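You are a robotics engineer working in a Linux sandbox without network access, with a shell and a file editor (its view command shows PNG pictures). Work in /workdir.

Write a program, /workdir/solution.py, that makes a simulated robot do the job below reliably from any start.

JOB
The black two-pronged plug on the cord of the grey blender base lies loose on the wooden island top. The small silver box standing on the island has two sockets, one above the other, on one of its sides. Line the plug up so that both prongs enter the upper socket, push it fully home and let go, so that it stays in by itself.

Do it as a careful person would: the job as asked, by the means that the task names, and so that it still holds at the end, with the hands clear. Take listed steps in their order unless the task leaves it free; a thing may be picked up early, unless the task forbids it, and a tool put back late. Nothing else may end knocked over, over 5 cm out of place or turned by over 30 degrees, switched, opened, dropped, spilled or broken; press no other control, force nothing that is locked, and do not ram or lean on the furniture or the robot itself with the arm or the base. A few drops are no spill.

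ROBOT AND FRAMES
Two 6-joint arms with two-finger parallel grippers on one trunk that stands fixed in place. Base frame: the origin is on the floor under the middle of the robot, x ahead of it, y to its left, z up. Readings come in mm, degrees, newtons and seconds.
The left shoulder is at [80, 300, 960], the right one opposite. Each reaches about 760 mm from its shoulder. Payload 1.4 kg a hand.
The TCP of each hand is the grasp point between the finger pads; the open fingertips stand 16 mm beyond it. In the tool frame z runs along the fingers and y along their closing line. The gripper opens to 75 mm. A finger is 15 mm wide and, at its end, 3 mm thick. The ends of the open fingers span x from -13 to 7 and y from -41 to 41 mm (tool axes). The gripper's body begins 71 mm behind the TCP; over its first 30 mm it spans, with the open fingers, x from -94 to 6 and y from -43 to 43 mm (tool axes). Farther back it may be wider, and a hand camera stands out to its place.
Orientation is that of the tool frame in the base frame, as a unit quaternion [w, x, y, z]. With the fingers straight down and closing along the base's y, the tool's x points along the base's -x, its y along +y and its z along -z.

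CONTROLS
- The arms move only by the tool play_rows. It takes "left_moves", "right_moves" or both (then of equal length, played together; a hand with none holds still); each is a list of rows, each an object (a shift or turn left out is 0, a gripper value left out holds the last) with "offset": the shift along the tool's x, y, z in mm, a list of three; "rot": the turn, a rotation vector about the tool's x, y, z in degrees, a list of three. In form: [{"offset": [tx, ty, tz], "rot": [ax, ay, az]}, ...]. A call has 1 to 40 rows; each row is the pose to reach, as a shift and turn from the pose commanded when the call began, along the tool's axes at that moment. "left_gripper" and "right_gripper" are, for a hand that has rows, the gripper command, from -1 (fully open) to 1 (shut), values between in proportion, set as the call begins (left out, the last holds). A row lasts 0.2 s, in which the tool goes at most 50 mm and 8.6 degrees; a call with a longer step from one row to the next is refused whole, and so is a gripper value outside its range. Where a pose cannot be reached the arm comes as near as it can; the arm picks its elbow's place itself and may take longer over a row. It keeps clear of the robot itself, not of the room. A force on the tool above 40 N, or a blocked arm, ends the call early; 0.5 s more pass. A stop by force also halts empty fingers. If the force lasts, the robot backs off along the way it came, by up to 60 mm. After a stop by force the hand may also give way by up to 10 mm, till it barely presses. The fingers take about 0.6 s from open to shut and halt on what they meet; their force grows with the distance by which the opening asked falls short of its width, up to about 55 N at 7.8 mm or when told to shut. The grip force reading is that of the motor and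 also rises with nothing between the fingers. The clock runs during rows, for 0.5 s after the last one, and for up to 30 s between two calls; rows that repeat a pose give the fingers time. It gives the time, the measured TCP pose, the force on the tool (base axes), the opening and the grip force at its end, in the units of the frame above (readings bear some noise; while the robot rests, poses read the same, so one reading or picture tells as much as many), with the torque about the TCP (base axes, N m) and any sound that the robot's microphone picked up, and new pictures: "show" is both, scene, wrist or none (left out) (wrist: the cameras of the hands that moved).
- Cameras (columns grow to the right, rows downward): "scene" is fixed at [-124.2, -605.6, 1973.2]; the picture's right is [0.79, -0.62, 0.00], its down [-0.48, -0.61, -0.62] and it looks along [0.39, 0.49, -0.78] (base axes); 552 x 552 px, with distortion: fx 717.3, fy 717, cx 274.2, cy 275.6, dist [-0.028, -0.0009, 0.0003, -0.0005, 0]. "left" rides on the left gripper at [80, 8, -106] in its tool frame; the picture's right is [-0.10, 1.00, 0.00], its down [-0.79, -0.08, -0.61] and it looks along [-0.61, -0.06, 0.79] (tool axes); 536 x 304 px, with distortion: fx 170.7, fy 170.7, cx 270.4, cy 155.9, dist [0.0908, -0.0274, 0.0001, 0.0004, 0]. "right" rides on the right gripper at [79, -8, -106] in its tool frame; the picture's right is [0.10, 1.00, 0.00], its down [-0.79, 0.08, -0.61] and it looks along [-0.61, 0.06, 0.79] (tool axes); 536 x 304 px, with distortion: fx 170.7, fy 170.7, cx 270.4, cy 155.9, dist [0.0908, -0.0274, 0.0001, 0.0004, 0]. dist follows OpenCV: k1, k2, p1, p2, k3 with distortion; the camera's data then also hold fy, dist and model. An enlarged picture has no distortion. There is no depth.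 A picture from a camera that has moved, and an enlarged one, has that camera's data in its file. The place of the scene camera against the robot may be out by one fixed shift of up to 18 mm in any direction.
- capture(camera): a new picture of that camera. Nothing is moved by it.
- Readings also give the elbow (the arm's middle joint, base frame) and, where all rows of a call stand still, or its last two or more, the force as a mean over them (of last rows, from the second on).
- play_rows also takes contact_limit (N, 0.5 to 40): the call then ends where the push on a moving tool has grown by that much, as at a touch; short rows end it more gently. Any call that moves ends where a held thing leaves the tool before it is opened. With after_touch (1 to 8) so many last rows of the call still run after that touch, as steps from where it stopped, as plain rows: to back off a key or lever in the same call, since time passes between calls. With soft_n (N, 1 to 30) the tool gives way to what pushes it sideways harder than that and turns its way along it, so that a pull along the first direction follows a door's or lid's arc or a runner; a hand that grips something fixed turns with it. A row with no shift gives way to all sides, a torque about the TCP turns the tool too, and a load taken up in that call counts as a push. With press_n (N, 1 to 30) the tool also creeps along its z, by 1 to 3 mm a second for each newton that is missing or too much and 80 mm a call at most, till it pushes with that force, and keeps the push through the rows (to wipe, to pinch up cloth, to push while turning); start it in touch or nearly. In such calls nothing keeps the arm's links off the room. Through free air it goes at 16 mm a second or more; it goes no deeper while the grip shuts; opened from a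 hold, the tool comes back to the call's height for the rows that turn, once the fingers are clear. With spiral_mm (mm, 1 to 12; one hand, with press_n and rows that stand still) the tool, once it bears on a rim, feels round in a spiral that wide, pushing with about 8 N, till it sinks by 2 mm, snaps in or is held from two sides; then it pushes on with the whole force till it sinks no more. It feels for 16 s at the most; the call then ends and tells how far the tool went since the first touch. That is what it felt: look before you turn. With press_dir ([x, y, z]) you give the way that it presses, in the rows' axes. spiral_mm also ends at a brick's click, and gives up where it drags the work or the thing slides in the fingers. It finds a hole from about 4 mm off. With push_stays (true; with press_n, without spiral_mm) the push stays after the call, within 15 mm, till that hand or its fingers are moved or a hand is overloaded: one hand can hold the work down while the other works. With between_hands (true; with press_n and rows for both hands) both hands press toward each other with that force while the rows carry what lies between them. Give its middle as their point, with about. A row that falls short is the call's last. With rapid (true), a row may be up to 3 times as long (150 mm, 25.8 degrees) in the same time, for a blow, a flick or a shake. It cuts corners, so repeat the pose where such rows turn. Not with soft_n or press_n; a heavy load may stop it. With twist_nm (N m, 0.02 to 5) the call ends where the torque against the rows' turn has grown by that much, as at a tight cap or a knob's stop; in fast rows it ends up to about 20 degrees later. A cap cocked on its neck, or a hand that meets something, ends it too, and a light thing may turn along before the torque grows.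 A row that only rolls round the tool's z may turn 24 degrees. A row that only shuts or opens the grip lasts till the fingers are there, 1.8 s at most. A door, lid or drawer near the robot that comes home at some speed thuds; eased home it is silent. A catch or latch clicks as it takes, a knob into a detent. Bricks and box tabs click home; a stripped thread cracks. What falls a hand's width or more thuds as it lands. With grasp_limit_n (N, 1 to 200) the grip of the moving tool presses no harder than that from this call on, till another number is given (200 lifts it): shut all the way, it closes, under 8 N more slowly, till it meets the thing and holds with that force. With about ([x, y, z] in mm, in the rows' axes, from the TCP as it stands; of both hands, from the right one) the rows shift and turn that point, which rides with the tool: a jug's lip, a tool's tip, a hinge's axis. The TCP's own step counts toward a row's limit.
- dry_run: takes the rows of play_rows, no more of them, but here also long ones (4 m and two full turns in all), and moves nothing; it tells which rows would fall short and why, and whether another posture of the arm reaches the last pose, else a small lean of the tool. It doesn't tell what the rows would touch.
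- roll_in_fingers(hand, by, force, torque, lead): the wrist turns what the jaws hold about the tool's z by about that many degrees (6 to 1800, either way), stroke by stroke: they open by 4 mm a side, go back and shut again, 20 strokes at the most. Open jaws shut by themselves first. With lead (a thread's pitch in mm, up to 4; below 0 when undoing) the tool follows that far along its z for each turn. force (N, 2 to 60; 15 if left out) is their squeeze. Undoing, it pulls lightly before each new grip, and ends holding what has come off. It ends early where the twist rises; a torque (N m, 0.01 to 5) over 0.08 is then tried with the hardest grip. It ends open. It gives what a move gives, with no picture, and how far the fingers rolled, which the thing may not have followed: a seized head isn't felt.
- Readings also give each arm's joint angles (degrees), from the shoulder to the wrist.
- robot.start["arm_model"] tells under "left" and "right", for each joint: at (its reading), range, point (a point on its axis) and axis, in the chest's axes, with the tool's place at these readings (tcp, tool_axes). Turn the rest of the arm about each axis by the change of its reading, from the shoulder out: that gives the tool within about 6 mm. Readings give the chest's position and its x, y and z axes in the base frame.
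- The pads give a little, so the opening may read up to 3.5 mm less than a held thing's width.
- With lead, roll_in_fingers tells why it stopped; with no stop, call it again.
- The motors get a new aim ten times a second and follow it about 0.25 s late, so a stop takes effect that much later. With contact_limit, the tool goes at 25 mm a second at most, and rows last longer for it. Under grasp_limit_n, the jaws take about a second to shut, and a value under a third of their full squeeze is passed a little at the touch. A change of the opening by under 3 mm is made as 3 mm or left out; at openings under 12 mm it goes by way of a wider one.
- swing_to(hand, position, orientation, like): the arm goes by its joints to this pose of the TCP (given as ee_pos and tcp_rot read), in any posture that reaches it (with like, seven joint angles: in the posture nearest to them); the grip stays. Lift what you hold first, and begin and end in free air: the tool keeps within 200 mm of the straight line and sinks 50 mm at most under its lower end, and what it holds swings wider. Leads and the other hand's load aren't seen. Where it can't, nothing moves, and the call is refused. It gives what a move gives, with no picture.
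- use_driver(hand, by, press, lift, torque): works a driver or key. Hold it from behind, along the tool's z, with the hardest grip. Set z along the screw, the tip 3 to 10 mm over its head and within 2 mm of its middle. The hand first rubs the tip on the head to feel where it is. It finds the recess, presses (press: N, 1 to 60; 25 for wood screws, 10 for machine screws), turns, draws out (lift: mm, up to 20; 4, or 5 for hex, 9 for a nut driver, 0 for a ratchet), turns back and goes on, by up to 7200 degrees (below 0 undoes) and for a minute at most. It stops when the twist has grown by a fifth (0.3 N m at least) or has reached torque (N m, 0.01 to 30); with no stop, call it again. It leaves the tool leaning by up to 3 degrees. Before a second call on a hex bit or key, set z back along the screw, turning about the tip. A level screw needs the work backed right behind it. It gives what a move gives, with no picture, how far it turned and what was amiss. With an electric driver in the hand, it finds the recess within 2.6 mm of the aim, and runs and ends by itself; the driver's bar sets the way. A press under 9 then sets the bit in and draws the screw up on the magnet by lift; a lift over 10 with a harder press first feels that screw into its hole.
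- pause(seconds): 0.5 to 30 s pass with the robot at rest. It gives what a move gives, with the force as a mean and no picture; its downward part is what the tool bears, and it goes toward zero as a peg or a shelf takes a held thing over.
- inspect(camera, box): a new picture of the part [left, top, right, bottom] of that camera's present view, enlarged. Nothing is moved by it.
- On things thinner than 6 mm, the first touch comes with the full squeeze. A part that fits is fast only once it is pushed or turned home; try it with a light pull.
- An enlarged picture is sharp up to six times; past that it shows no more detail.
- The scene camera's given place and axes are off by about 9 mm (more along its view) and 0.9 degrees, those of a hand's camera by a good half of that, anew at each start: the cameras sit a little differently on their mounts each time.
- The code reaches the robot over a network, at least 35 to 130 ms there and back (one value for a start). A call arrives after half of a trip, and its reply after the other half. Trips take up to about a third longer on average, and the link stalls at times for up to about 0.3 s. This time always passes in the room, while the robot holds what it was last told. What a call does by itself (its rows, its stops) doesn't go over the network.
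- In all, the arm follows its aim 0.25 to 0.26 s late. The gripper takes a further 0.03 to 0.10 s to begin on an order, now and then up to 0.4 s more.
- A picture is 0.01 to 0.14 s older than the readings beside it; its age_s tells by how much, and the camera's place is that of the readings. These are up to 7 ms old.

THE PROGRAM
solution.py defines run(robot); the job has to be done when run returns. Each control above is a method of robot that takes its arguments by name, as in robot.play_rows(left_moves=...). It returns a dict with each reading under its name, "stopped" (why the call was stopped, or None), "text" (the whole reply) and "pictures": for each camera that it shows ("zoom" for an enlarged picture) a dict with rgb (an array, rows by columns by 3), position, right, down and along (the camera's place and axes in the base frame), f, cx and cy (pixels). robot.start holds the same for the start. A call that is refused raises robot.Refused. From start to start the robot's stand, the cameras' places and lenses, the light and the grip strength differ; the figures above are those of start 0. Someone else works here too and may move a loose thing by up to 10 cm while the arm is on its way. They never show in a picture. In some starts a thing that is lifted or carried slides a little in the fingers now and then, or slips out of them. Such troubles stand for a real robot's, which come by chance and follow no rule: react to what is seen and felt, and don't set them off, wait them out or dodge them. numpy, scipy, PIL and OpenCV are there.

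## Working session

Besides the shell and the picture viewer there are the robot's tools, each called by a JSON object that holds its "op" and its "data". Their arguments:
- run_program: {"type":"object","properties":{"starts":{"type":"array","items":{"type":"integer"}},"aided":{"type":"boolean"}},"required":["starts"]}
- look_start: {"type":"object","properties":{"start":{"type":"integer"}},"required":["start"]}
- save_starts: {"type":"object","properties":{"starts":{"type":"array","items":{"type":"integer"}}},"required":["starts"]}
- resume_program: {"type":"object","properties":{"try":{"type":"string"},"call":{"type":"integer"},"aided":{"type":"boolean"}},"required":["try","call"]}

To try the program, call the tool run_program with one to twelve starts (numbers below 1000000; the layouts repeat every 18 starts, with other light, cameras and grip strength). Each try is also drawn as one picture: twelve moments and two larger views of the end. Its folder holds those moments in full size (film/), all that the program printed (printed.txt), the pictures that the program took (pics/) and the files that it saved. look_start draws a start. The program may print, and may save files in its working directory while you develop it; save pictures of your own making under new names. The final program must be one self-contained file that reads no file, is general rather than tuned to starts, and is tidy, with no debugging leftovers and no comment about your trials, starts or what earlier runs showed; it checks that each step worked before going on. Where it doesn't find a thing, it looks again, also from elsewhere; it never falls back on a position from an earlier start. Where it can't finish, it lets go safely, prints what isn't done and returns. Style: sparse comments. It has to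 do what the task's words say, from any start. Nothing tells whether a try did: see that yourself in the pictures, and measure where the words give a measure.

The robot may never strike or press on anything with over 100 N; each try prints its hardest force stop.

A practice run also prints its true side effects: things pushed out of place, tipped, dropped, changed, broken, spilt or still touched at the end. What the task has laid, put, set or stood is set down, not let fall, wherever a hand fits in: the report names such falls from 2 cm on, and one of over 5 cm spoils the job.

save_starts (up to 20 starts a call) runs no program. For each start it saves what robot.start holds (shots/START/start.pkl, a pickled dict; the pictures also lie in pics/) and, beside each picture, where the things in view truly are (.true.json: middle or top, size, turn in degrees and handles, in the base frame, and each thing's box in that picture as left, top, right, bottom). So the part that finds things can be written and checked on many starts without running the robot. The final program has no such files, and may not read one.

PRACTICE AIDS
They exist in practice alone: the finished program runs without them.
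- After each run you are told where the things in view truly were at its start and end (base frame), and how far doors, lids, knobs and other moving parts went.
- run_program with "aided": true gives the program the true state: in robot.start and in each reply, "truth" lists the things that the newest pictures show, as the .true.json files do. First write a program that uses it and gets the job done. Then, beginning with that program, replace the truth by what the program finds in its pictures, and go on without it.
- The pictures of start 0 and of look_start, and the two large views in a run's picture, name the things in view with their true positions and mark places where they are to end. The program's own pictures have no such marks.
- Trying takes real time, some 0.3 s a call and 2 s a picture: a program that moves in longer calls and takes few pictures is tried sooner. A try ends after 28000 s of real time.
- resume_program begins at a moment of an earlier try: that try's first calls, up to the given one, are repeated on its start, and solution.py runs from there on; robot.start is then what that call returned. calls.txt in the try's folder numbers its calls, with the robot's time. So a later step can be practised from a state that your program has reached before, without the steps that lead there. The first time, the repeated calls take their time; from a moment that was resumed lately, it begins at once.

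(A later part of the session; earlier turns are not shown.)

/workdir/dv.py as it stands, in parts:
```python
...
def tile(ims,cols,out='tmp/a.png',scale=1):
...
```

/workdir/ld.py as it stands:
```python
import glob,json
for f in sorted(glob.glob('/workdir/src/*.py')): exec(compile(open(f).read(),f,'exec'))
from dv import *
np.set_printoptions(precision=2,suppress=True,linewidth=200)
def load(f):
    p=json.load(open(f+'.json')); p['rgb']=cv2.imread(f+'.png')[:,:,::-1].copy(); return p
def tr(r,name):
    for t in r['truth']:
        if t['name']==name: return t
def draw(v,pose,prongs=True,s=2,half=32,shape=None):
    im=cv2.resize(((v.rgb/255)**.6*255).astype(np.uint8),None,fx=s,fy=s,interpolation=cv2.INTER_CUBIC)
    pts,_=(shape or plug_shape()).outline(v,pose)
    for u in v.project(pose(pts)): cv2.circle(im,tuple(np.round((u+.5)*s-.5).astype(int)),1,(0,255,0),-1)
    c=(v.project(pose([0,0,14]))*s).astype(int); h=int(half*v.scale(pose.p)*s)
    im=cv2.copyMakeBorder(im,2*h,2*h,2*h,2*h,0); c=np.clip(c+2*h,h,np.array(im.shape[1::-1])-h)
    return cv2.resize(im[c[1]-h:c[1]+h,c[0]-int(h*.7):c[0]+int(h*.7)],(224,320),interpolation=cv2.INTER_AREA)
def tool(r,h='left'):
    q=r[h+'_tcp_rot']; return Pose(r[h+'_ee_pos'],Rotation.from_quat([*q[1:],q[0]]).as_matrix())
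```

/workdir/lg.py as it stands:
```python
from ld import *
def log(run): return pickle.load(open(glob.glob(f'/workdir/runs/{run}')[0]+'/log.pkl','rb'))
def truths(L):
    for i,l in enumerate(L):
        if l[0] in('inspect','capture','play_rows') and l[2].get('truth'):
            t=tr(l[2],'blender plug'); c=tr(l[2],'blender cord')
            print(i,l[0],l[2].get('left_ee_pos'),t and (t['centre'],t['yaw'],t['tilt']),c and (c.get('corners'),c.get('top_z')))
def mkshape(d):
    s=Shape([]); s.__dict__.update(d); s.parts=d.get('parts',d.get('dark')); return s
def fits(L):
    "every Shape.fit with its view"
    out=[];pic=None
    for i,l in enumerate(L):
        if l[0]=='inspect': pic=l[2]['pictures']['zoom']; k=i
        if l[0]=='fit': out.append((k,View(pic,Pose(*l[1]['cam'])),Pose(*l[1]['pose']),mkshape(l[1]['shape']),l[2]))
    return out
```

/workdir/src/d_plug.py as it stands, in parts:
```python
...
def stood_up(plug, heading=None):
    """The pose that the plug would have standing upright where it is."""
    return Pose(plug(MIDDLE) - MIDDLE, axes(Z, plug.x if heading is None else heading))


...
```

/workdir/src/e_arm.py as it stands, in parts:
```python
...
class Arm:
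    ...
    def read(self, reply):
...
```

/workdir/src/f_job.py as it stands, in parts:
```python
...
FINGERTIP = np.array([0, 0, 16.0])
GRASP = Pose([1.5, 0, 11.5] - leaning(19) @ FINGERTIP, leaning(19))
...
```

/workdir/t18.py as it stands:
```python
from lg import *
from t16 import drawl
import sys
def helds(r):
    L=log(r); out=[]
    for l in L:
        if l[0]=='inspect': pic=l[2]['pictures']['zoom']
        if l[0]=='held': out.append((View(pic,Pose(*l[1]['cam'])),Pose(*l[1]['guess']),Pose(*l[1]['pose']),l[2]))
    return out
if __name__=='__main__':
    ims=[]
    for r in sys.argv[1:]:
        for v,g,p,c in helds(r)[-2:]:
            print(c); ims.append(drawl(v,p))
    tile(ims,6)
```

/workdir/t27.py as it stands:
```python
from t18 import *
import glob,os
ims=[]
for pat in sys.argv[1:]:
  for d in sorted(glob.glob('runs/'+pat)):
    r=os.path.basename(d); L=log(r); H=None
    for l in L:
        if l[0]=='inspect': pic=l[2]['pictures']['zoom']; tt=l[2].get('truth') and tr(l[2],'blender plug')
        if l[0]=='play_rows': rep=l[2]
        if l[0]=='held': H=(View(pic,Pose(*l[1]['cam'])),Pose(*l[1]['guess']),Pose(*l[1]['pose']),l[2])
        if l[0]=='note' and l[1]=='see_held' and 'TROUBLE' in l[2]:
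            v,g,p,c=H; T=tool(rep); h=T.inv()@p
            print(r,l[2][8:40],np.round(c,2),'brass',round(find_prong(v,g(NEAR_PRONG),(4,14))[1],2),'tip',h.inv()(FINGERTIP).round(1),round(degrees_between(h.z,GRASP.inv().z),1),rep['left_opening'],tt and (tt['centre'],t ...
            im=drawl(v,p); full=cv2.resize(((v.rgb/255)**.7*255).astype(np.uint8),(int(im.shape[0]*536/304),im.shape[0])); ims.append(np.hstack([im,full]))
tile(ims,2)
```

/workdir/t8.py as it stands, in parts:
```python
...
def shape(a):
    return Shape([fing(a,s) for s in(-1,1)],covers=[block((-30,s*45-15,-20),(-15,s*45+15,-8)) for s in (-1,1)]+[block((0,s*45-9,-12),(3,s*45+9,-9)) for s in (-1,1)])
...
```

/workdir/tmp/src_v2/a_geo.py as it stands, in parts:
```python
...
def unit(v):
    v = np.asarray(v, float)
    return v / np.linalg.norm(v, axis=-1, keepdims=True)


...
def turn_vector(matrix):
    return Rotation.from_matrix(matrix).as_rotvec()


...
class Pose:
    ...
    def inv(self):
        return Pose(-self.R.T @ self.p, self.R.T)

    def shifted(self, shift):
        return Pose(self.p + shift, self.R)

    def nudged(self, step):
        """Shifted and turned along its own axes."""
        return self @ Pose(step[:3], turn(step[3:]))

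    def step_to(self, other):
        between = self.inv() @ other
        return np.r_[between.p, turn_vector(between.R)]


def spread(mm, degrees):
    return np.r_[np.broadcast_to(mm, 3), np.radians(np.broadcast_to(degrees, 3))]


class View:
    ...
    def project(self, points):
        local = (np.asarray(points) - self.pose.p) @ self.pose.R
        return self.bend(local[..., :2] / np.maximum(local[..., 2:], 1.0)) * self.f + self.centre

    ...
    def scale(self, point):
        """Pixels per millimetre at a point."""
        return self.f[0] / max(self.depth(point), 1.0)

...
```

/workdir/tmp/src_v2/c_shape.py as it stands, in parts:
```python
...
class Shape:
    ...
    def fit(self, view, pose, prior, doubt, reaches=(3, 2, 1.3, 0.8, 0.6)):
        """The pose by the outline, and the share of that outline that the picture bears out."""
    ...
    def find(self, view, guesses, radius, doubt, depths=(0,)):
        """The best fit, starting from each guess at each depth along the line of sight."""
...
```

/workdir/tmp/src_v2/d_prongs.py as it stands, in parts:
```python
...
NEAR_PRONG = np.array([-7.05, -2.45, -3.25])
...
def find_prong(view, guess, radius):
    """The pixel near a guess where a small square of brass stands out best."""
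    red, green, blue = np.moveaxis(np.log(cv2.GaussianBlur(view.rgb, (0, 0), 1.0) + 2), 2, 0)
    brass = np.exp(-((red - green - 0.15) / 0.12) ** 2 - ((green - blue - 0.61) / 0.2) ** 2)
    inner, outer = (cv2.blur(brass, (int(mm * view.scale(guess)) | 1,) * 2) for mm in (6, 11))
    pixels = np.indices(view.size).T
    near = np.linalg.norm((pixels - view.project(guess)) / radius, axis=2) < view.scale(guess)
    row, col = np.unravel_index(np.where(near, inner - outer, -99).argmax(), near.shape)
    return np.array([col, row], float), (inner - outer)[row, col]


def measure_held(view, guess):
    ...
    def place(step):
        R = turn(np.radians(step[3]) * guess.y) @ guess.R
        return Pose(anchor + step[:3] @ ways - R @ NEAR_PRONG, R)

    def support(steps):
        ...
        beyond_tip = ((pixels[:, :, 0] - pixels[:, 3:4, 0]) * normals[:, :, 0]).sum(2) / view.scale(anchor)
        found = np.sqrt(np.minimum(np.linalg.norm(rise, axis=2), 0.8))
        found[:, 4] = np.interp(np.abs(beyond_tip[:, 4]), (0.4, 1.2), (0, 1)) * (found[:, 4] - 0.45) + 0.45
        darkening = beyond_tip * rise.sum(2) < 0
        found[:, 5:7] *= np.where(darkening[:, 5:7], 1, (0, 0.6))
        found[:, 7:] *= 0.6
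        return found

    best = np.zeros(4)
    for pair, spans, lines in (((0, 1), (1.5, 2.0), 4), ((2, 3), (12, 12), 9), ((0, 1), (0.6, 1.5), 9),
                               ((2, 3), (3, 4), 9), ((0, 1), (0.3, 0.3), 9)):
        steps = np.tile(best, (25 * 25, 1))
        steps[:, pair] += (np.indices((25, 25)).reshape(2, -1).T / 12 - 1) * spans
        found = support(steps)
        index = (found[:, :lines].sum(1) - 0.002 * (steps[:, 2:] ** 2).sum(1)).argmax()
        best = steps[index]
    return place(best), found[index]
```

View /workdir/tmp/a.png

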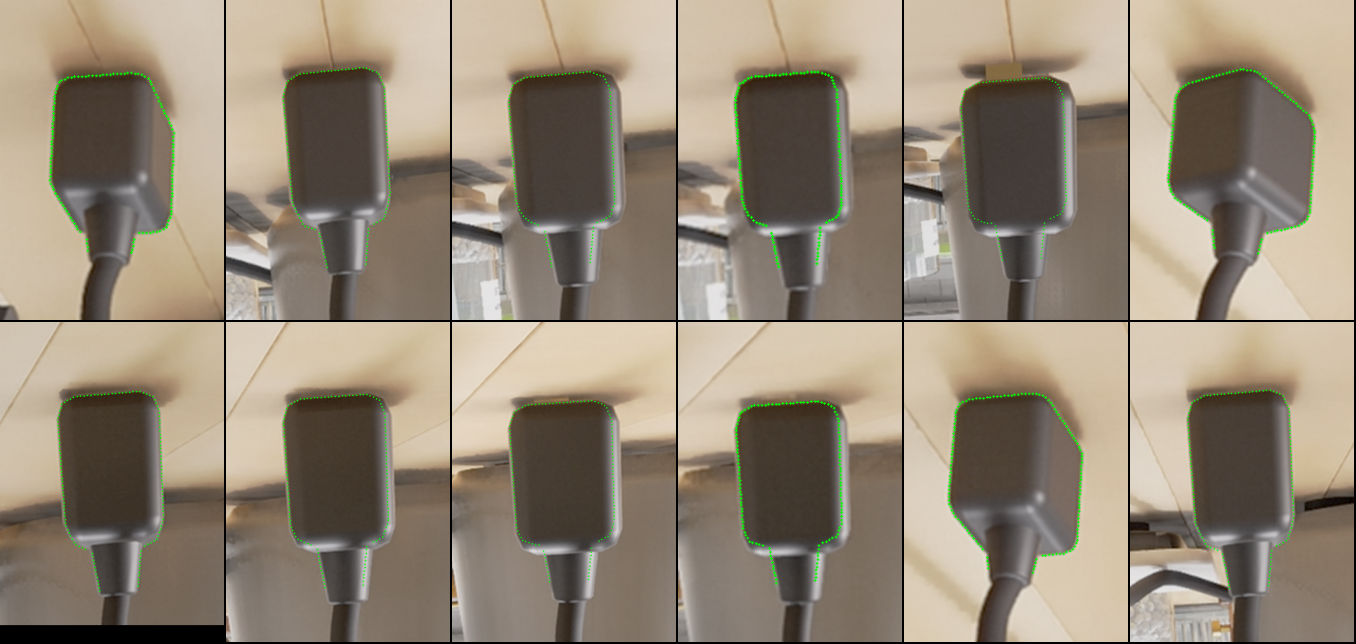

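```bash
cd /workdir && cat > t32.py <<'EOF'
import glob,re,sys,numpy as np,ast
rows=[]
for d in sorted(sum([glob.glob('runs/'+p) for p in sys.argv[1:]],[])):
    try: lines=open(d+'/notes.txt').read().split('\n')
    except Exception: continue
    cur=None
    for l in lines:
        g=[ast.literal_eval(x) for x in re.findall(r'\[[-0-9., e]+\]',l) if ',' in x]
        if l.startswith('spot_plug') and g: cur=dict(spot=g[0],f=[],q=[],tcp=None,t0=None,ac=[],t1=None)
        if cur is None: continue
        if l.startswith('follow_plug') and g: cur['f'].append(g[0]); cur['q'].append(float(l.split(']')[1].split()[0])); cur['t0']=cur['t0'] or (g[1] if len(g)>1 else None)
        if (l.startswith('move') or l.startswith('turn_joint')) and cur['t1'] is None and g: cur['tcp']=g[0]
        if l.startswith('grip 0') and cur['t1'] is None: cur['t1']=g[0] if g else 0
        if l.startswith('see_held tip'): cur['ac'].append(g[0])
        if l.startswith(('put_back','line_up','take_aim')):
            if len(cur['f'])>=3 and cur['ac']:
                f=np.array(cur['f']); yaw=np.radians(f[-1,5]); h=np.array([np.cos(yaw),np.sin(yaw),0])
                ac=np.median(np.array(cur['ac'])[:4],0)
                pushed=(np.array(cur['t1'][:3])-cur['t0'][:3])@h if cur['t0'] else 0
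                true=np.array(cur['tcp'])@h+16*np.cos(np.radians(19))-ac[0]-pushed
                e=np.r_[np.array(cur['spot'][:3])@h,f[:,:3]@h]-true
                rows.append(e); print(d[5:],np.round(e,1),cur['q'],'tip',ac,'pushed',round(pushed,1))
            cur=None
r=np.array(rows); print(r.mean(0).round(1),r.std(0).round(1))
EOF
python3 t32.py '02[7-9]*' '03[4-6]*'
```

```text
027_start0 [-13.5  -4.6   0.4   0.7] [0.76, 0.81, 0.84] tip [ 2.1 -0.6 10.5] pushed 0.0
027_start3 [-2.7 -1.6  1.   2.3] [0.77, 0.77, 0.84] tip [ 3.45 -0.75 12.9 ] pushed 1.1
027_start3 [-6.5 -6.  -1.1 -0.5] [0.83, 0.8, 0.84] tip [ 0.75 -0.35 10.8 ] pushed 0.6
027_start3 [-3.1 -5.   0.4  1.4] [0.53, 0.76, 0.73] tip [ 3.3  -0.5  14.65] pushed 0.0
027_start4 [-17.5  -4.1  -2.1  -1.4] [0.74, 0.79, 0.83] tip [-1.55 -0.7  10.7 ] pushed 0.9
027_start5 [-4.4 -0.   1.7  1.5] [0.83, 0.82, 0.84] tip [ 3.8 -0.5 13.6] pushed 1.0
027_start5 [-3.3  0.9  1.7  2.3] [0.87, 0.83, 0.79] tip [ 3.65 -1.05 12.8 ] pushed 0.0
027_start5 [-4.7  0.1  0.6  1.3] [0.86, 0.81, 0.79] tip [ 3.9 -0.7 11.5] pushed 0.0
027_start6 [ 1.  -1.6  0.9  1.1] [0.81, 0.79, 0.82] tip [ 2.3 -0.3 13.1] pushed -0.0
027_start6 [ 3.6 -0.   1.8  2.1] [0.83, 0.85, 0.87] tip [ 1.6 -0.8 14.6] pushed 1.7
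028_start3 [-2.2 -1.2  1.5  2.5] [0.77, 0.78, 0.81] tip [ 2.25 -0.45 10.3 ] pushed 1.1
028_start5 [-4.7 -0.   1.4  1.5] [0.82, 0.82, 0.86] tip [ 2.4 -0.5 11. ] pushed 0.0
028_start5 [-6.1 -1.6  0.7  1.1] [0.83, 0.83, 0.84] tip [ 2.   -0.65  9.75] pushed 0.2
028_start7 [-1.4 -0.5  0.6  0.8] [0.84, 0.82, 0.82] tip [ 1.2 -0.6  9.5] pushed -0.0
029_start10 [-13.1  -3.9  -1.8  -1. ] [0.79, 0.77, 0.83] tip [ 1.45 -0.75 11.55] pushed 0.0
029_start11 [-10.6  -0.5   1.8   2. ] [0.77, 0.78, 0.78] tip [ 4.2 -0.9 11.9] pushed -0.0
029_start12 [10.9  0.7  1.6  1.6] [0.75, 0.82, 0.85] tip [ 1.3 -0.7 10.6] pushed 0.9
029_start13 [-3.1 -1.8 -0.2  0.5] [0.78, 0.63, 0.7] tip [ 1.7  -0.35 11.65] pushed -0.0
029_start14 [0.3 0.3 1.7 1.6] [0.86, 0.9, 0.87] tip [ 1.4 -0.8  9. ] pushed 0.0
029_start15 [-1.9 -3.2 -3.   8.2] [0.67, 0.47, 0.66] tip [ 3.7  -0.75  9.75] pushed 4.3
029_start16 [10.4  7.6  2.5  2.5] [0.65, 0.91, 0.93] tip [ 2.7  -0.55 11.8 ] pushed 1.9
029_start8 [9.5 2.  3.9 3.9] [0.77, 0.78, 0.81] tip [ 4.  -0.7 11.4] pushed 2.0
029_start9 [15.6  0.1  2.4  2.4] [0.84, 0.79, 0.87] tip [ 1.6 -0.7  8.9] pushed 2.0
034_start10 [-12.7  -2.8  -0.8  -0.2] [0.79, 0.81, 0.84] tip [ 1.45 -0.6   9.9 ] pushed 0.0
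034_start11 [-16.7  -2.2   0.8   1. ] [0.75, 0.74, 0.81] tip [ 2.75 -0.6  10.2 ] pushed -0.4
034_start12 [11.1  0.3  1.4  1.8] [0.86, 0.8, 0.85] tip [ 2.1 -0.2 11.3] pushed 1.9
034_start12 [ 9.4 -4.7 -0.9  0.2] [0.89, 0.83, 0.85] tip [ 0.3  -0.65  8.85] pushed 0.5
034_start13 [-5.5 -2.6 -1.2  1. ] [0.78, 0.63, 0.66] tip [ 3.05 -0.8  10.1 ] pushed 0.9
034_start13 [-2.2 -0.9  0.8  0.9] [0.78, 0.61, 0.35] tip [ 3.15 -0.6  13.7 ] pushed -0.2
034_start14 [0.6 0.3 1.4 2.2] [0.85, 0.85, 0.82] tip [ 2.   -0.9   9.45] pushed 0.0
034_start9 [17.8  4.4  3.8  4.2] [0.82, 0.83, 0.8] tip [ 3.45 -0.6  11.7 ] pushed 2.0
035_start10 [-7.  -1.7  0.   1.3] [0.82, 0.8, 0.82] tip [ 1.2 -0.6  9.5] pushed 0.3
035_start10 [-13.7  -4.2  -1.9  -1.3] [0.64, 0.75, 0.68] tip [ 1.  -0.5  9.4] pushed 0.8
035_start14 [-0.4 -0.7  0.7  0.7] [0.84, 0.83, 0.84] tip [ 1.5 -0.8 10.1] pushed 0.0
035_start14 [ 1.2 -0.9  1.9  2.6] [0.75, 0.69, 0.6] tip [ 2.2 -1.1  8.7] pushed 0.4
035_start9 [18.   3.5  3.6  4.1] [0.83, 0.83, 0.84] tip [ 3.2 -0.5 11.8] pushed 2.0
035_start9 [20.6  5.3  2.6  4.8] [0.64, 0.79, 0.75] tip [-3.8 -0.5 11.5] pushed 11.4
036_start18 [-15.1  -6.2   3.8   5.3] [0.71, 0.64, 0.71] tip [ 6.6  -0.45  9.4 ] pushed 0.6
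036_start18 [-10.2  -2.9  -0.6  -1.3] [0.82, 0.81, 0.8] tip [-0.2  -0.6   9.65] pushed 0.6
036_start19 [-10.2  -7.    4.7   6.7] [0.76, 0.64, 0.68] tip [ 6.15 -0.4   9.8 ] pushed 2.5
036_start20 [13.   2.1  2.6  3. ] [0.84, 0.88, 0.88] tip [ 3.9  -0.55 10.5 ] pushed 0.9
036_start20 [16.4  2.3  2.2  2.3] [0.89, 0.85, 0.84] tip [ 3.2 -0.8  9. ] pushed -0.2
[-0.8 -1.   1.   1.9] [10.2  3.   1.7  2. ]
```

```bash
cd /workdir && cat > t33.py <<'EOF'
# dataset of approach views with the plug's place as the later grasp shows it
from lg import *
import os,sys
out=[]
for d in sorted(sum([glob.glob('runs/'+p) for p in sys.argv[1:]],[])):
    r=os.path.basename(d)
    try: L=log(r)
    except Exception: continue
    cur=None; state=None
    def flush():
        if cur and cur['held'] and cur['views'] and cur['shut'] is not None:
            h=GRASP.inv().nudged(np.median(cur['held'][:4],0)); T,t1=cur['shut']
            P=T@h; off=P([0,0,13.5])-np.array(t1['centre'])
            for i,(pic,cam,sh,pose,q,t,guess) in enumerate(cur['views']):
                if t is None or t['tilt']>12: continue
                out.append(dict(run=r,n=i,pic={k:pic[k] for k in pic},cam=cam,shape=sh,pose=pose,q=q,guess=guess,true=np.array(t['centre'])+off))
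    last=None
    for l in L:
        if l[0]=='inspect': pic=l[2]['pictures']['zoom']; tt=l[2].get('truth') and tr(l[2],'blender plug')
        if l[0]=='play_rows':
            rep=l[2]
            if cur and l[1].get('left_gripper')==1 and state=='approach' and rep.get('truth') and tr(rep,'blender plug'): cur['shut']=(tool(rep),tr(rep,'blender plug')); state='held'
        if l[0]=='note' and l[1]=='spot_plug' and l[2]: flush(); cur=dict(views=[],held=[],shut=None); state='approach'; first=True; prev=last
        if l[0]=='fit':
            last=l[1]['pose']
            if state=='approach' and first and len(l[1]['shape']['clutter']): cur['views'].append((pic,l[1]['cam'],l[1]['shape'],l[1]['pose'],l[2],tt,prev)); first=False
        if l[0]=='note' and l[1]=='follow_plug': first=True; prev=last
        if l[0]=='held' and state=='held' and l[2].sum()>4.3: cur['held'].append(GRASP.inv().step_to(tool(rep).inv()@Pose(*l[1]['pose'])))
    flush()
pickle.dump(out,open('tmp/approach.pkl','wb')); print(len(out))
EOF
python3 t33.py '02[7-9]*' '03[4-6]*'
cat > t34.py <<'EOF'
from lg import *
import sys
D=pickle.load(open('tmp/approach.pkl','rb'))
def trial(args):
    d,variant=args
    v=View(d['pic'],Pose(*d['cam'])); sh=mkshape(d['shape']); g=Pose(*d['guess'])
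    g=stood_up(g)
    if d['n']>0: g=g.shifted(d['true']-g([0,0,13.5]))
    sc=v.scale(g.p)
    if variant:
        k=int(variant*sc)|1
        v.warm=cv2.morphologyEx(v.warm,cv2.MORPH_OPEN,np.ones((k,k),np.uint8))
    p,q=sh.find(v,[g],15,spread(7.5,(3,.7,1)),(-7.5,0,7.5))
    ray=unit(d['true']-v.pose.p)
    return (p([0,0,13.5])-d['true'])@ray,q
if __name__=='__main__':
    from multiprocessing import Pool
    n=np.array([d['n'] for d in D])
    with Pool(2) as P:
        for variant in map(float,sys.argv[1:]):
            R=np.array(P.map(trial,[(d,variant) for d in D]))
            print(variant,[(i,R[n==i,0].mean().round(1),R[n==i,0].std().round(1),R[n==i,1].mean().round(2)) for i in range(3)])
            print('   ',' '.join(f"{d['run'][:3]}_{d['run'][9:]}/{d['n']}:{e:.0f}({q:.2f})" for d,(e,q) in zip(D,R) if abs(e-1)>4.5 and d['n']>0))
EOF
time python3 t34.py 0 2 3 4.5 2>&1 | sed 's/np.float64//g'
```

```text
135
0.0 [(0, (-2.0), (4.3), (0.77)), (1, (1.6), (2.3), (0.72)), (2, (2.9), (3.1), (0.75))]
    029_15/1:7(0.51) 029_15/2:14(0.62) 029_15/2:7(0.60) 036_19/1:9(0.65) 036_19/2:10(0.60) 036_19/2:6(0.61) 036_19/2:13(0.57)
2.0 [(0, (-2.1), (4.6), (0.73)), (1, (1.1), (3.1), (0.67)), (2, (3.4), (3.7), (0.68))]
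    029_15/2:17(0.59) 029_15/2:8(0.58) 035_10/1:-4(0.62) 035_14/2:6(0.32) 035_9/2:6(0.61) 036_18/2:8(0.67) 036_19/1:8(0.56) 036_19/2:12(0.58) 036_19/2:7(0.53) 036_19/1:-10(0.55) 036_19/2:14(0.50) 036_19/2:6(0.50) 036_19/1:-9(0.70)
3.0 [(0, (-2.1), (4.7), (0.7)), (1, (0.1), (3.8), (0.67)), (2, (3.1), (4.1), (0.66))]
    029_15/2:17(0.52) 029_15/2:8(0.54) 035_14/2:6(0.31) 035_9/2:7(0.57) 036_18/2:8(0.67) 036_19/1:-11(0.68) 036_19/2:12(0.52) 036_19/2:-10(0.66) 036_19/1:-9(0.67) 036_19/2:13(0.42) 036_19/1:-9(0.62) 036_19/2:6(0.45) 036_19/1:-9(0.65) 036_19/1:-10(0.60)
4.5 [(0, (-2.1), (4.9), (0.67)), (1, (0.2), (3.9), (0.58)), (2, (2.7), (2.7), (0.6))]
    036_18/2:8(0.63) 036_19/1:-11(0.61) 036_19/2:12(0.53) 036_19/1:-6(0.21) 036_19/2:7(0.38) 036_19/1:-9(0.25) 036_19/2:-4(0.30) 036_19/2:7(0.26) 036_19/1:-7(0.22) 036_19/1:-9(0.28) 036_19/1:-11(0.28)
real	0m17.418s
user	0m34.068s
sys	0m0.296s
```

```bash
cd /workdir && python3 t27.py 036_start18 036_start19 | cut -c1-220 && python3 - <<'EOF'
import cv2
im=cv2.imread('/workdir/tmp/a.png'); print(im.shape); h=im.shape[0]
im=im[:int(h*3/6)+2]
cv2.imwrite('/workdir/tmp/a.png',cv2.resize(im,None,fx=min(1,1400/im.shape[1]),fy=min(1,1400/im.shape[1]),interpolation=cv2.INTER_AREA))
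EOF
grep -n "^see_held\|^grip 0" runs/036_start18/notes.txt | sed 's/\.0\b//g; s/, /,/g' | cut -c1-120 | head -30
```

```text
036_start18 the plug cannot be made out in t [0. 0. 0. 0. 0. 0. 0. 0. 0.] brass 0.18 tip [ 1.5  0.  11.5] 0.0 19.1 ([497.0, 99.0, 954.0], 3) [491.7, 100.6, 943.4]
036_start18 the plug is not squarely between [0. 0. 0. 0. 0. 0. 0. 0. 0.] brass 0.18 tip [  2.2 -26.   11.2] 0.4 7.1 ([490.0, 71.0, 918.0], 0) [492.4, 71.5, 942.8]
036_start18 the plug has slipped in the fing [0.54 0.8  0.89 0.61 0.89 0.75 0.57 0.54 0.48] brass 0.26 tip [ 3.3 -0.6  7.2] 2.2 19.0 ([496.0, -18.0, 990.0], 90) [490.4, -17.3, 985.1]
036_start19 the plug has slipped in the fing [0.19 0.44 0.36 0.88 0.75 0.41 0.54 0.54 0.47] brass 0.46 tip [0.8 0.5 6.5] 4.3 19.3 ([603.0, 102.0, 951.0], 8) [607.2, 104.1, 943.3]
036_start19 the plug has slipped in the fing [0.77 0.79 0.45 0.89 0.89 0.43 0.26 0.54 0.54] brass 0.4 tip [ 9.9 -0.7 10.3] 3.0 19.2 ([585.0, 23.0, 990.0], 89) [591.8, 21.7, 983.2]
036_start19 the plug has slipped in the fing [0.13 0.51 0.43 0.89 0.67 0.45 0.5  0.54 0.54] brass 0.43 tip [ 3.7 -0.2  2.5] 7.0 19.2 ([585.0, 72.0, 952.0], 4) [591.2, 74.0, 940.3]
036_start19 the plug has slipped in the fing [0.48 0.29 0.49 0.89 0.72 0.43 0.51 0.54 0.54] brass 0.42 tip [4.9 0.2 4.9] 5.7 19.1 ([584.0, 69.0, 953.0], 3) [589.0, 70.0, 943.3]
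036_start19 the plug has slipped in the fing [0.62 0.55 0.49 0.85 0.88 0.29 0.89 0.54 0.47] brass 0.45 tip [14.6 -0.6 10.6] 2.7 19.1 ([583.0, 67.0, 953.0], 3) [588.2, 68.0, 943.7]
036_start19 the plug has slipped in the fing [0.49 0.23 0.49 0.89 0.7  0.41 0.5  0.54 0.54] brass 0.4 tip [4.6 0.3 5.4] 5.7 19.1 ([584.0, 69.0, 951.0], 4) [589.6, 71.8, 941.7]
036_start19 the plug has slipped in the fing [0.53 0.19 0.46 0.89 0.69 0.42 0.51 0.54 0.54] brass 0.37 tip [4.2 0.3 4.6] 6.0 19.1 ([585.0, 70.0, 951.0], 4) [589.8, 70.8, 941.7]
036_start19 the plug has slipped in the fing [0.54 0.12 0.41 0.89 0.73 0.39 0.52 0.54 0.54] brass 0.33 tip [4.4 0.6 4.7] 5.7 19.1 ([584.0, 66.0, 952.0], 5) [590.6, 67.9, 943.2]
(3612, 2558, 3)
19:grip 0 19.1 None [500,97,918,-179,2]
20:grip 0 19.1 None [500,97,918,-179,2]
22:see_held TROUBLE the plug cannot be made out in the hand
23:grip 0 19.1 None [497,99,955,-180,3]
47:grip 0 19.3 None [492,66,920,-168,1]
48:grip 0 19.3 None [492,67,919,-168,1]
50:see_held TROUBLE the plug is not squarely between the fingers
51:grip 0 7.1 None [487,69,928,-167,11]
75:grip 0 19.2 None [484,60,918,-161,1]
76:grip 0 19.2 None [484,60,918,-161,1]
78:see_held tip [6.6,-0.4,9.4] pitch 0.7 raw [-5.3,2.2,0.7] 5.8 [484,60,956,-161,2]
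80:see_held tip [6.7,-0.4,9.5] pitch 0.8 raw [-5.5,2.1,1] 6.1 [481,44,988,-178,91]
82:see_held tip [6.6,-0.5,9.4] pitch 0.8 raw [-4.4,2.3,0.8] 5.3 [495,10,999,149,93]
85:see_held tip [5.7,-0.5,9.3] pitch 0.8 raw [-4.3,2.4,0.5] 5.1 [498,9,988,149,90]
88:see_held tip [5.8,-0.6,9.2] pitch 0.5 raw [-4.6,2.3,0.5] 5.2 [497,1,989,153,90]
91:see_held tip [6,-0.6,9.3] pitch 0.5 raw [-4.8,2.2,0.8] 5.1 [496,-6,989,157,90]
94:see_held tip [6,-0.6,9.3] pitch 0.5 raw [-1.1,4.3,-2.8] 5.8 [497,-12,990,163,90]
97:see_held TROUBLE the plug has slipped in the fingers
99:grip 0 19 None [496,-18,990,166,90]
124:grip 0 19.1 None [493,93,919,169,3]
125:grip 0 19.1 None [493,93,919,169,3]
127:see_held tip [0.1,-0.6,9.7] pitch -0.3 raw [1.5,1.8,-0.3] 7 [492,93,959,169,3]
129:see_held tip [-0.1,-0.7,9.7] pitch -0.7 raw [2,1.9,-1] 6 [484,46,987,-177,91]
131:see_held tip [-0.3,-0.6,9.6] pitch -1 raw [2.4,1.9,-1] 5.3 [496,13,999,155,92]
134:see_held tip [-0.8,-0.6,9.6] pitch -1 raw [2.9,2.1,-1] 5.2 [498,8,992,153,90]
137:see_held tip [-1,-0.5,9.5] pitch -1 raw [2.7,2,-1] 4.5 [495,2,985,157,90]
140:see_held tip [-1.1,-0.5,9.5] pitch -1 raw [2.7,2,-1] 5.5 [494,-6,989,159,90]
143:see_held tip [-0.7,-0.5,9.6] pitch -0.8 raw [2.1,1.9,-0.7] 5.8 [493,-13,990,163,90]
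146:see_held tip [-0.7,-0.5,9.5] pitch -0.8 raw [2.4,2,-0.8] 6.1 [493,-19,992,166,90]
151:see_held tip [-0.4,-0.5,9.6] pitch -0.8 raw [1.4,1.7,-0.8] 6.2 [497,-34,990,179,90]
```

View /workdir/tmp/a.png

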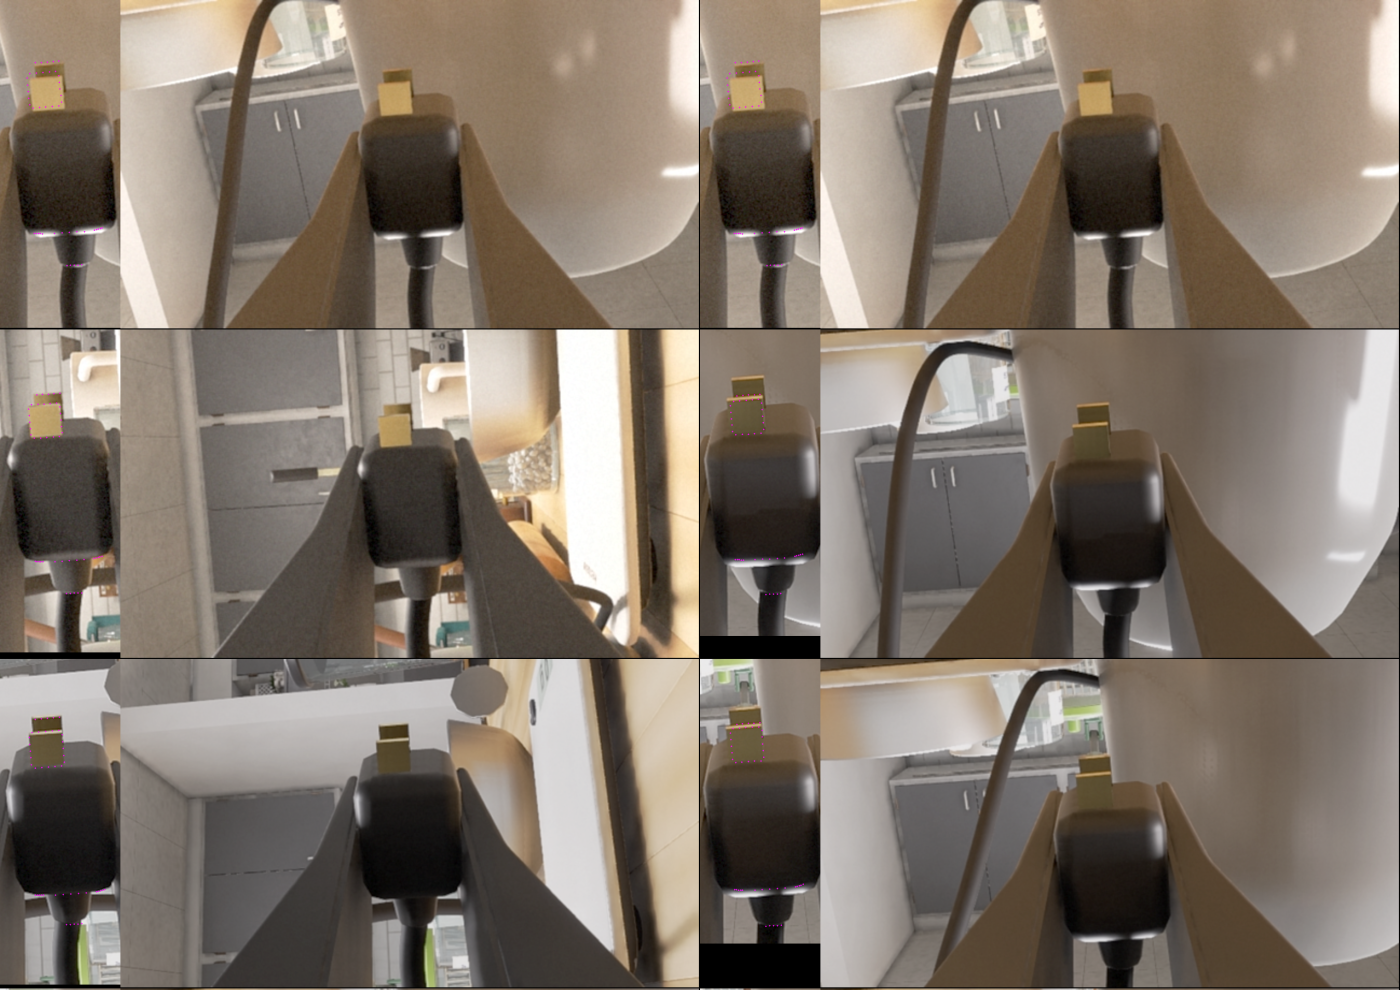

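```bash
cd /workdir && cat t28.py t29.py | head -60; cat > t35.py <<'EOF'
from lg import *
import os,sys
for d in sorted(sum([glob.glob('runs/'+p) for p in sys.argv[1:]],[])):
    r=os.path.basename(d); L=log(r); rows=[]; white=None
    for l in L:
        if l[0]=='inspect': pic=l[2]['pictures']['zoom']
        if l[0]=='note' and l[1]=='spot_socket' and l[2] and white is None:
            rgb=np.asarray(pic['rgb'],float).reshape(-1,3); m=rgb.min(1); w=rgb[(m>np.percentile(m,90))&(rgb.max(1)<250)]
            white=np.median(w,0) if len(w) else np.array([255.]*3)
        if l[0]=='held' and (l[2].sum()>5 or l[2].sum()==0):
            v=View(pic,Pose(*l[1]['cam'])); p=Pose(*l[1]['pose']); g=Pose(*l[1]['guess'])
            px,b=find_prong(v,g(NEAR_PRONG),(4,14))
            c=np.log(cv2.blur(v.rgb,(13,13))[int(px[1]),int(px[0])]+2)
            rows.append([c[0]-c[1],c[1]-c[2],np.exp(c[1]),b])
    if not rows: continue
    a=np.array(rows); w=np.log(white)
    print(r[9:].rjust(2),'white',np.round([w[0]-w[1],w[1]-w[2]],2),'rg',a[:,0].min().round(2),a[:,0].max().round(2),'gb',a[:,1].min().round(2),a[:,1].max().round(2),'G',int(a[:,2].min()),int(a[:,2].max()),'brass',a[:,3].min().round(2),np.median(a[:,3]).round(2))
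EOF
python3 t35.py '02[789]*' '036*'
```

```text
# dataset of held views: grouped per grasp
from lg import *
import os,sys
D=[]
for d in sorted(glob.glob('runs/02[2347]_start*')+glob.glob('runs/02[89]_start*')+glob.glob('runs/0[3-9]*_start*')):
    if not os.path.exists(d+'/log.pkl'): continue
    r=os.path.basename(d); L=log(r); g=0
    for l in L:
        if l[0]=='inspect': pic=l[2]['pictures']['zoom']; tt=l[2].get('truth') and tr(l[2],'blender plug')
        if l[0]=='play_rows': rep=l[2]
        if l[0]=='note' and l[1]=='grip' and l[2][0]==30: g+=1
        if l[0]=='held':
            T=tool(rep).inv(); f=lambda k:(lambda p:(p.p,p.R))(T@Pose(*l[1][k]))
            D.append(dict(run=r,grasp=g,pic={k:v for k,v in pic.items()},cam=f('cam'),guess=f('guess'),pose=f('pose'),c=l[2],y=rep['left_ee_pos'][1],truth=tt and (tt['centre'],tt['yaw'],tt['tilt'])))
pickle.dump(D,open('tmp/held.pkl','wb')); print(len(D))
import itertools
for k,G in itertools.groupby(D,lambda d:(d['run'],d['grasp'])):
    G=list(G); V=np.array([[*Pose(*d['pose']).inv()(FINGERTIP)[[0,2]],np.degrees(turn_vector(d['pose'][1]))[1]+109] for d in G])
    print(k,len(G),'med',np.median(V,0).round(1),'across',V[:,0].round(1)[:9],'pitch',V[:,2].round(0)[:9])
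from lg import *
import sys,itertools
from multiprocessing import Pool
if len(sys.argv)>1: exec(open(sys.argv[1]).read())
D=pickle.load(open('tmp/held.pkl','rb'))
def vec(p): return [*p.inv()(FINGERTIP),np.degrees(turn_vector(p.R))[1]+109]
def one(d):
    v=View(d['pic'],Pose(*d['cam'])); out=[]
    for g in Pose(*d['guess']),GRASP.inv():
        p,c=measure_held(v,g); out.append((vec(p),c,(p.p,p.R)))
    return out
with Pool(8) as P: Rs=P.map(one,D)
for d,r in zip(D,Rs): d['r']=r
E=[]
for k,G in itertools.groupby(D,lambda d:(d['run'],d['grasp'])):
    G=list(G); m=np.median([d['r'][0][0] for d in G],0); m0=np.median([vec(Pose(*d['pose'])) for d in G],0)
    for i,d in enumerate(G):
        e=[np.array(r[0])-m for r in d['r']]; d['e']=e
        if len(G)>3: E.append(np.r_[e[0],e[1],m-m0])
        sc=d['r'][0][1].sum()
        if max(abs(e[0][0]),abs(e[1][0]))>1.2 or max(abs(e[0][3]),abs(e[1][3]))>2.5 or sc<4.2 or len(G)<3: print(k,i,'of',len(G),np.round(d['r'][0][0],1),e[0].round(1),e[1].round(1),round(sc,1),d['r'][0][1].round(1))
E=np.array(E); print('90%',np.percentile(abs(E[:,:8]),90,axis=0),'shift',E[:,8:].mean(0))
print('score pct',np.percentile([d['r'][0][1].sum() for d in D],[1,3,10,50]))
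 3 white [-0.07  0.01] rg 0.12 0.12 gb 0.65 0.65 G 73 73 brass 0.42 0.42
 4 white [-0.02 -0.03] rg 0.1 0.1 gb 0.54 0.54 G 68 68 brass 0.37 0.37
 7 white [0.01 0.03] rg 0.1 0.1 gb 0.12 0.12 G 30 30 brass 0.0 0.0
 3 white [-0.07  0.01] rg 0.09 0.13 gb 0.63 0.66 G 60 74 brass 0.41 0.48
 5 white [-0.02  0.01] rg 0.12 0.16 gb 0.58 0.61 G 67 86 brass 0.49 0.51
 7 white [0.02 0.03] rg 0.16 0.2 gb 0.59 0.61 G 70 92 brass 0.47 0.51
10 white [-0.02  0.01] rg 0.13 0.16 gb 0.57 0.61 G 71 114 brass 0.47 0.53
11 white [0.01 0.06] rg 0.19 0.21 gb 0.65 0.68 G 83 114 brass 0.39 0.5
12 white [-0.04 -0.01] rg 0.08 0.13 gb 0.53 0.58 G 47 78 brass 0.3 0.47
13 white [0.02 0.04] rg 0.17 0.21 gb 0.61 0.64 G 75 89 brass 0.44 0.53
14 white [0.   0.01] rg 0.15 0.21 gb 0.58 0.61 G 88 147 brass 0.43 0.47
15 white [0.03 0.04] rg 0.17 0.22 gb 0.61 0.64 G 66 87 brass 0.43 0.46
16 white [0.   0.03] rg 0.14 0.19 gb 0.61 0.64 G 103 165 brass 0.5 0.54
 8 white [0.02 0.05] rg 0.2 0.24 gb 0.64 0.68 G 83 113 brass 0.29 0.44
 9 white [-0.02  0.  ] rg 0.13 0.18 gb 0.59 0.64 G 64 87 brass 0.52 0.56
18 white [0. 0.] rg 0.23 0.28 gb 0.62 0.68 G 83 167 brass 0.18 0.27
19 white [0.02 0.01] rg 0.16 0.23 gb 0.6 0.63 G 42 58 brass 0.4 0.45
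20 white [0.01 0.01] rg 0.16 0.2 gb 0.62 0.65 G 82 152 brass 0.5 0.53
```

```bash
cd /workdir && sed -i "s#glob.glob('runs/0\[3-9\]\*_start\*')#glob.glob('runs/03[4-9]_start*')+glob.glob('runs/0[4-9]*_start*')#" t28.py && python3 t28.py | head -1 && cat > t36.py <<'EOF'
from lg import *
D=pickle.load(open('tmp/held.pkl','rb'))
def score(view,guess,f,radius=(4,14)):
    red, green, blue = np.moveaxis(np.log(cv2.GaussianBlur(view.rgb, (0, 0), 1.0) + 2), 2, 0)
    brass = f(red-green,green-blue)
    inner, outer = (cv2.blur(brass, (int(mm * view.scale(guess)) | 1,) * 2) for mm in (6, 11))
    pixels = np.indices(view.size).T
    near = np.linalg.norm((pixels - view.project(guess)) / radius, axis=2) < view.scale(guess)
    row, col = np.unravel_index(np.where(near, inner - outer, -99).argmax(), near.shape)
    return np.array([col, row], float), (inner - outer)[row, col]
F={'old':lambda a,b:np.exp(-((a-.15)/.12)**2-((b-.61)/.2)**2),
 'mid':lambda a,b:np.exp(-((a-.18)/.15)**2-((b-.62)/.2)**2),
 'diag':lambda a,b:np.exp(-((b-a-.44)/.17)**2-((a+b-.8)/.35)**2),
 'diag4':lambda a,b:np.exp(-((b-a-.46)/.2)**4-((a+b-.8)/.38)**4),
 'diag2':lambda a,b:np.exp(-((b-a-.44)/.14)**2-((a+b-.8)/.3)**2)}
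G=[d for d in D if d['c'].sum()>5.2]
print(len(G))
for n,f in F.items():
  for cast in (0,.08,-.08):
    R=[]
    for d in G[::2]:
        v=View(d['pic'],Pose(*d['cam'])); v.rgb=v.rgb*np.exp([cast,0,-cast*.5]).astype(np.float32); p=Pose(*d['pose']); px,b=score(v,GRASP.inv()(NEAR_PRONG),f)
        R.append([*((px-v.project(p(NEAR_PRONG)))/v.scale(p.p)),b])
    R=np.array(R); print(n,cast,'err',R[:,:2].mean(0),abs(R[:,:2]).max(0),np.percentile(abs(R[:,1]),95).round(2),'score',np.percentile(R[:,2],[0,2,10,50]))
EOF
python3 t36.py
```

```text
456
248
old 0 err [-0.01  0.05] [0.51 1.59] 0.34 score [0.2  0.28 0.4  0.5 ]
old 0.08 err [-0.04  0.08] [0.51 1.03] 0.36 score [0.03 0.05 0.15 0.27]
old -0.08 err [ 0.02 -0.38] [1.23 4.25] 2.27 score [0.13 0.16 0.24 0.4 ]
mid 0 err [ 0.   -0.03] [0.51 3.25] 0.6 score [0.25 0.31 0.42 0.52]
mid 0.08 err [-0.02  0.08] [0.51 0.9 ] 0.34 score [0.13 0.19 0.31 0.43]
mid -0.08 err [ 0.03 -0.65] [0.84 3.81] 2.78 score [0.13 0.16 0.23 0.35]
diag 0 err [-0.    0.07] [0.6 0.9] 0.38 score [0.31 0.37 0.43 0.52]
diag 0.08 err [-0.01  0.09] [0.51 0.9 ] 0.34 score [0.25 0.26 0.34 0.47]
diag -0.08 err [ 0.   -0.02] [0.6  3.81] 1.21 score [0.19 0.22 0.32 0.43]
diag4 0 err [0.   0.04] [0.6  2.16] 0.4 score [0.41 0.49 0.51 0.56]
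diag4 0.08 err [-0.02  0.09] [0.51 0.9 ] 0.34 score [0.39 0.4  0.46 0.55]
diag4 -0.08 err [ 0.01 -0.04] [0.6  2.81] 1.52 score [0.32 0.35 0.48 0.53]
diag2 0 err [-0.    0.07] [0.6  1.04] 0.38 score [0.28 0.33 0.38 0.51]
diag2 0.08 err [-0.03  0.1 ] [0.51 0.9 ] 0.32 score [0.18 0.19 0.27 0.43]
diag2 -0.08 err [ 0.   -0.03] [0.6  3.81] 1.49 score [0.12 0.15 0.26 0.39]
```

```bash
cd /workdir && cat > t37.py <<'EOF'
from lg import *
import sys,itertools
from multiprocessing import Pool
D=pickle.load(open('tmp/held.pkl','rb'))
src=open('src/d_prongs.py').read()
OLD="np.exp(-((red - green - 0.15) / 0.12) ** 2 - ((green - blue - 0.61) / 0.2) ** 2)"
DIAG="np.exp(-((2 * green - red - blue - 0.44) / 0.17) ** 2 - ((red - blue - 0.8) / 0.35) ** 2)"
D4="np.exp(-((2 * green - red - blue - 0.46) / 0.2) ** 4 - ((red - blue - 0.8) / 0.38) ** 4)"
V={'old':[], 'diag':[(OLD,DIAG)],'diag4':[(OLD,D4)],
 'diag18':[(OLD,DIAG),('(12, 12), 9','(18, 12), 9')],
 'diag18b':[(OLD,DIAG),('(12, 12), 9','(18, 12), 9'),('0.002 *','0.001 *')],
 'diag4w':[(OLD,D4),('(1.5, 2.0), 4','(1.0, 3.0), 4')]}
if len(sys.argv)>1: exec(open(sys.argv[1]).read())
def vec(p): return [*p.inv()(FINGERTIP),np.degrees(turn_vector(p.R))[1]+109]
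groups=[list(G) for k,G in itertools.groupby(D,lambda d:(d['run'],d['grasp']))]
use=[]
for G in groups:
    ok=[vec(Pose(*d['pose'])) for d in G if d['c'].sum()>4.5]
    if len(ok)>=4:
        for d in G[:9]: d['ref']=np.median(ok[:9],0); use.append(d)
deep=[d for d in D if d['run']=='036_start19']
def one(a):
    name,i,cast,off=a; d=(use+deep)[i]
    s=src
    for x,y in V[name]: assert x in s,x; s=s.replace(x,y)
    g=dict(globals()); exec(s,g)
    v=View(d['pic'],Pose(*d['cam'])); v.rgb=v.rgb*np.exp([cast,0,-cast*.5]).astype(np.float32)
    p,c=g['measure_held'](v,GRASP.inv()@Pose([off,0,0])); return np.r_[vec(p),c.sum()]
with Pool(2) as P:
    ref=np.array([d['ref'] for d in use])
    for name in V:
        out=[]
        for cast,off in (0,0),(.08,0),(-.08,0),(0,10):
            R=np.array(P.map(one,[(name,i,cast,off) for i in range(len(use))])); e=R[:,:4]-ref
            bad=(abs(e[:,0])>2)|(abs(e[:,2])>1.2)|(abs(e[:,3])>3.5); clear=R[:,4]>4.5
            out.append((int((bad&clear).sum()),int((~clear).sum())))
        R=np.array(P.map(one,[(name,len(use)+i,0,0) for i in range(len(deep))]))
        print(name,len(use),'(wrong,unclear)',out,'deep',R[:,0].round(0),R[:,2].round(0))
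EOF
time python3 t37.py
```

```text
old 298 (wrong,unclear) [(9, 1), (5, 69), (10, 39), (62, 44)] deep [ 1.  5. 10. 10.  4.  5. 15.  5.  4.  4.] [ 7. 10. 10. 10.  2.  5. 11.  5.  5.  5.]
diag 298 (wrong,unclear) [(7, 2), (9, 1), (11, 8), (62, 43)] deep [ 1.  5. 10. 10.  4.  5. 14.  5.  4.  4.] [ 7. 10. 10. 10.  2.  5. 10.  5.  5.  5.]
diag4 298 (wrong,unclear) [(7, 1), (8, 1), (9, 2), (64, 42)] deep [ 1.  5. 10. 10.  4.  5. 14.  5.  4.  4.] [ 7. 10. 10. 10.  2.  5. 10.  5.  5.  5.]
diag18 298 (wrong,unclear) [(8, 1), (9, 1), (10, 9), (73, 40)] deep [ 1.  5. 10. 10.  4. 15. 14.  5.  4.  4.] [ 7. 10. 10. 10.  2. 10. 10.  5.  5.  5.]
diag18b 298 (wrong,unclear) [(7, 2), (8, 1), (9, 10), (69, 35)] deep [ 1.  5. 10. 10. 16. 15. 14.  5.  4.  4.] [ 7. 10. 10. 11.  8. 10. 10.  5.  5.  5.]
diag4w 298 (wrong,unclear) [(9, 2), (9, 2), (10, 2), (77, 54)] deep [ 1.  5. 11. 11.  4.  2. -4.  1.  4.  4.] [ 7.  9. 10. 11.  3. 10.  9. 10.  5.  5.]
real	9m6.304s
user	17m14.780s
sys	0m32.839s
```

```bash
cd /workdir && python3 - <<'EOF'
p='src/d_prongs.py'; s=open(p).read()
s=s.replace("np.exp(-((red - green - 0.15) / 0.12) ** 2 - ((green - blue - 0.61) / 0.2) ** 2)","np.exp(-((2 * green - red - blue - 0.46) / 0.2) ** 4 - ((red - blue - 0.8) / 0.38) ** 4)")
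a=s.index('    best = np.zeros(4)')
s=s[:a]+'''    def climb(depth):
        best = np.array([0, 0, depth, 0.0])
        for pair, spans, lines in (((0, 1), (1.0, 2.0), 4), ((2, 3), (5, 12), 9), ((0, 1), (0.6, 1.5), 9),
                                   ((2, 3), (3, 4), 9), ((0, 1), (0.3, 0.3), 9)):
            steps = np.tile(best, (21 * 21, 1))
            steps[:, pair] += (np.indices((21, 21)).reshape(2, -1).T / 10 - 1) * spans
            found = support(steps)
            scores = found[:, :lines].sum(1) - steps[:, 2:] ** 2 @ (0.001, 0.002)
            best = steps[scores.argmax()]
        return scores.max(), place(best), found[scores.argmax()]

    return max(map(climb, (-14, -7, 0, 7)), key=lambda fit: fit[0])[1:]


'''
open(p,'w').write(s)
s=open('t37.py').read()
s=s.replace("for cast,off in (0,0),(.08,0),(-.08,0),(0,10):","for cast,off in (0,0),(0,10),(0,-6):")
open('t37.py','w').write(s)
open('tmp/v.py','w').write("V={'multi':[]}\n")
EOF
time python3 t37.py tmp/v.py
```

```text
multi 298 (wrong,unclear) [(8, 1), (7, 1), (7, 1)] deep [13. 10. 10. 10. 16. 15. 14. 15. 15. 16.] [12. 10. 10. 10.  8. 10. 10. 10. 10. 10.]
real	3m1.741s
user	5m50.240s
sys	0m3.988s
```

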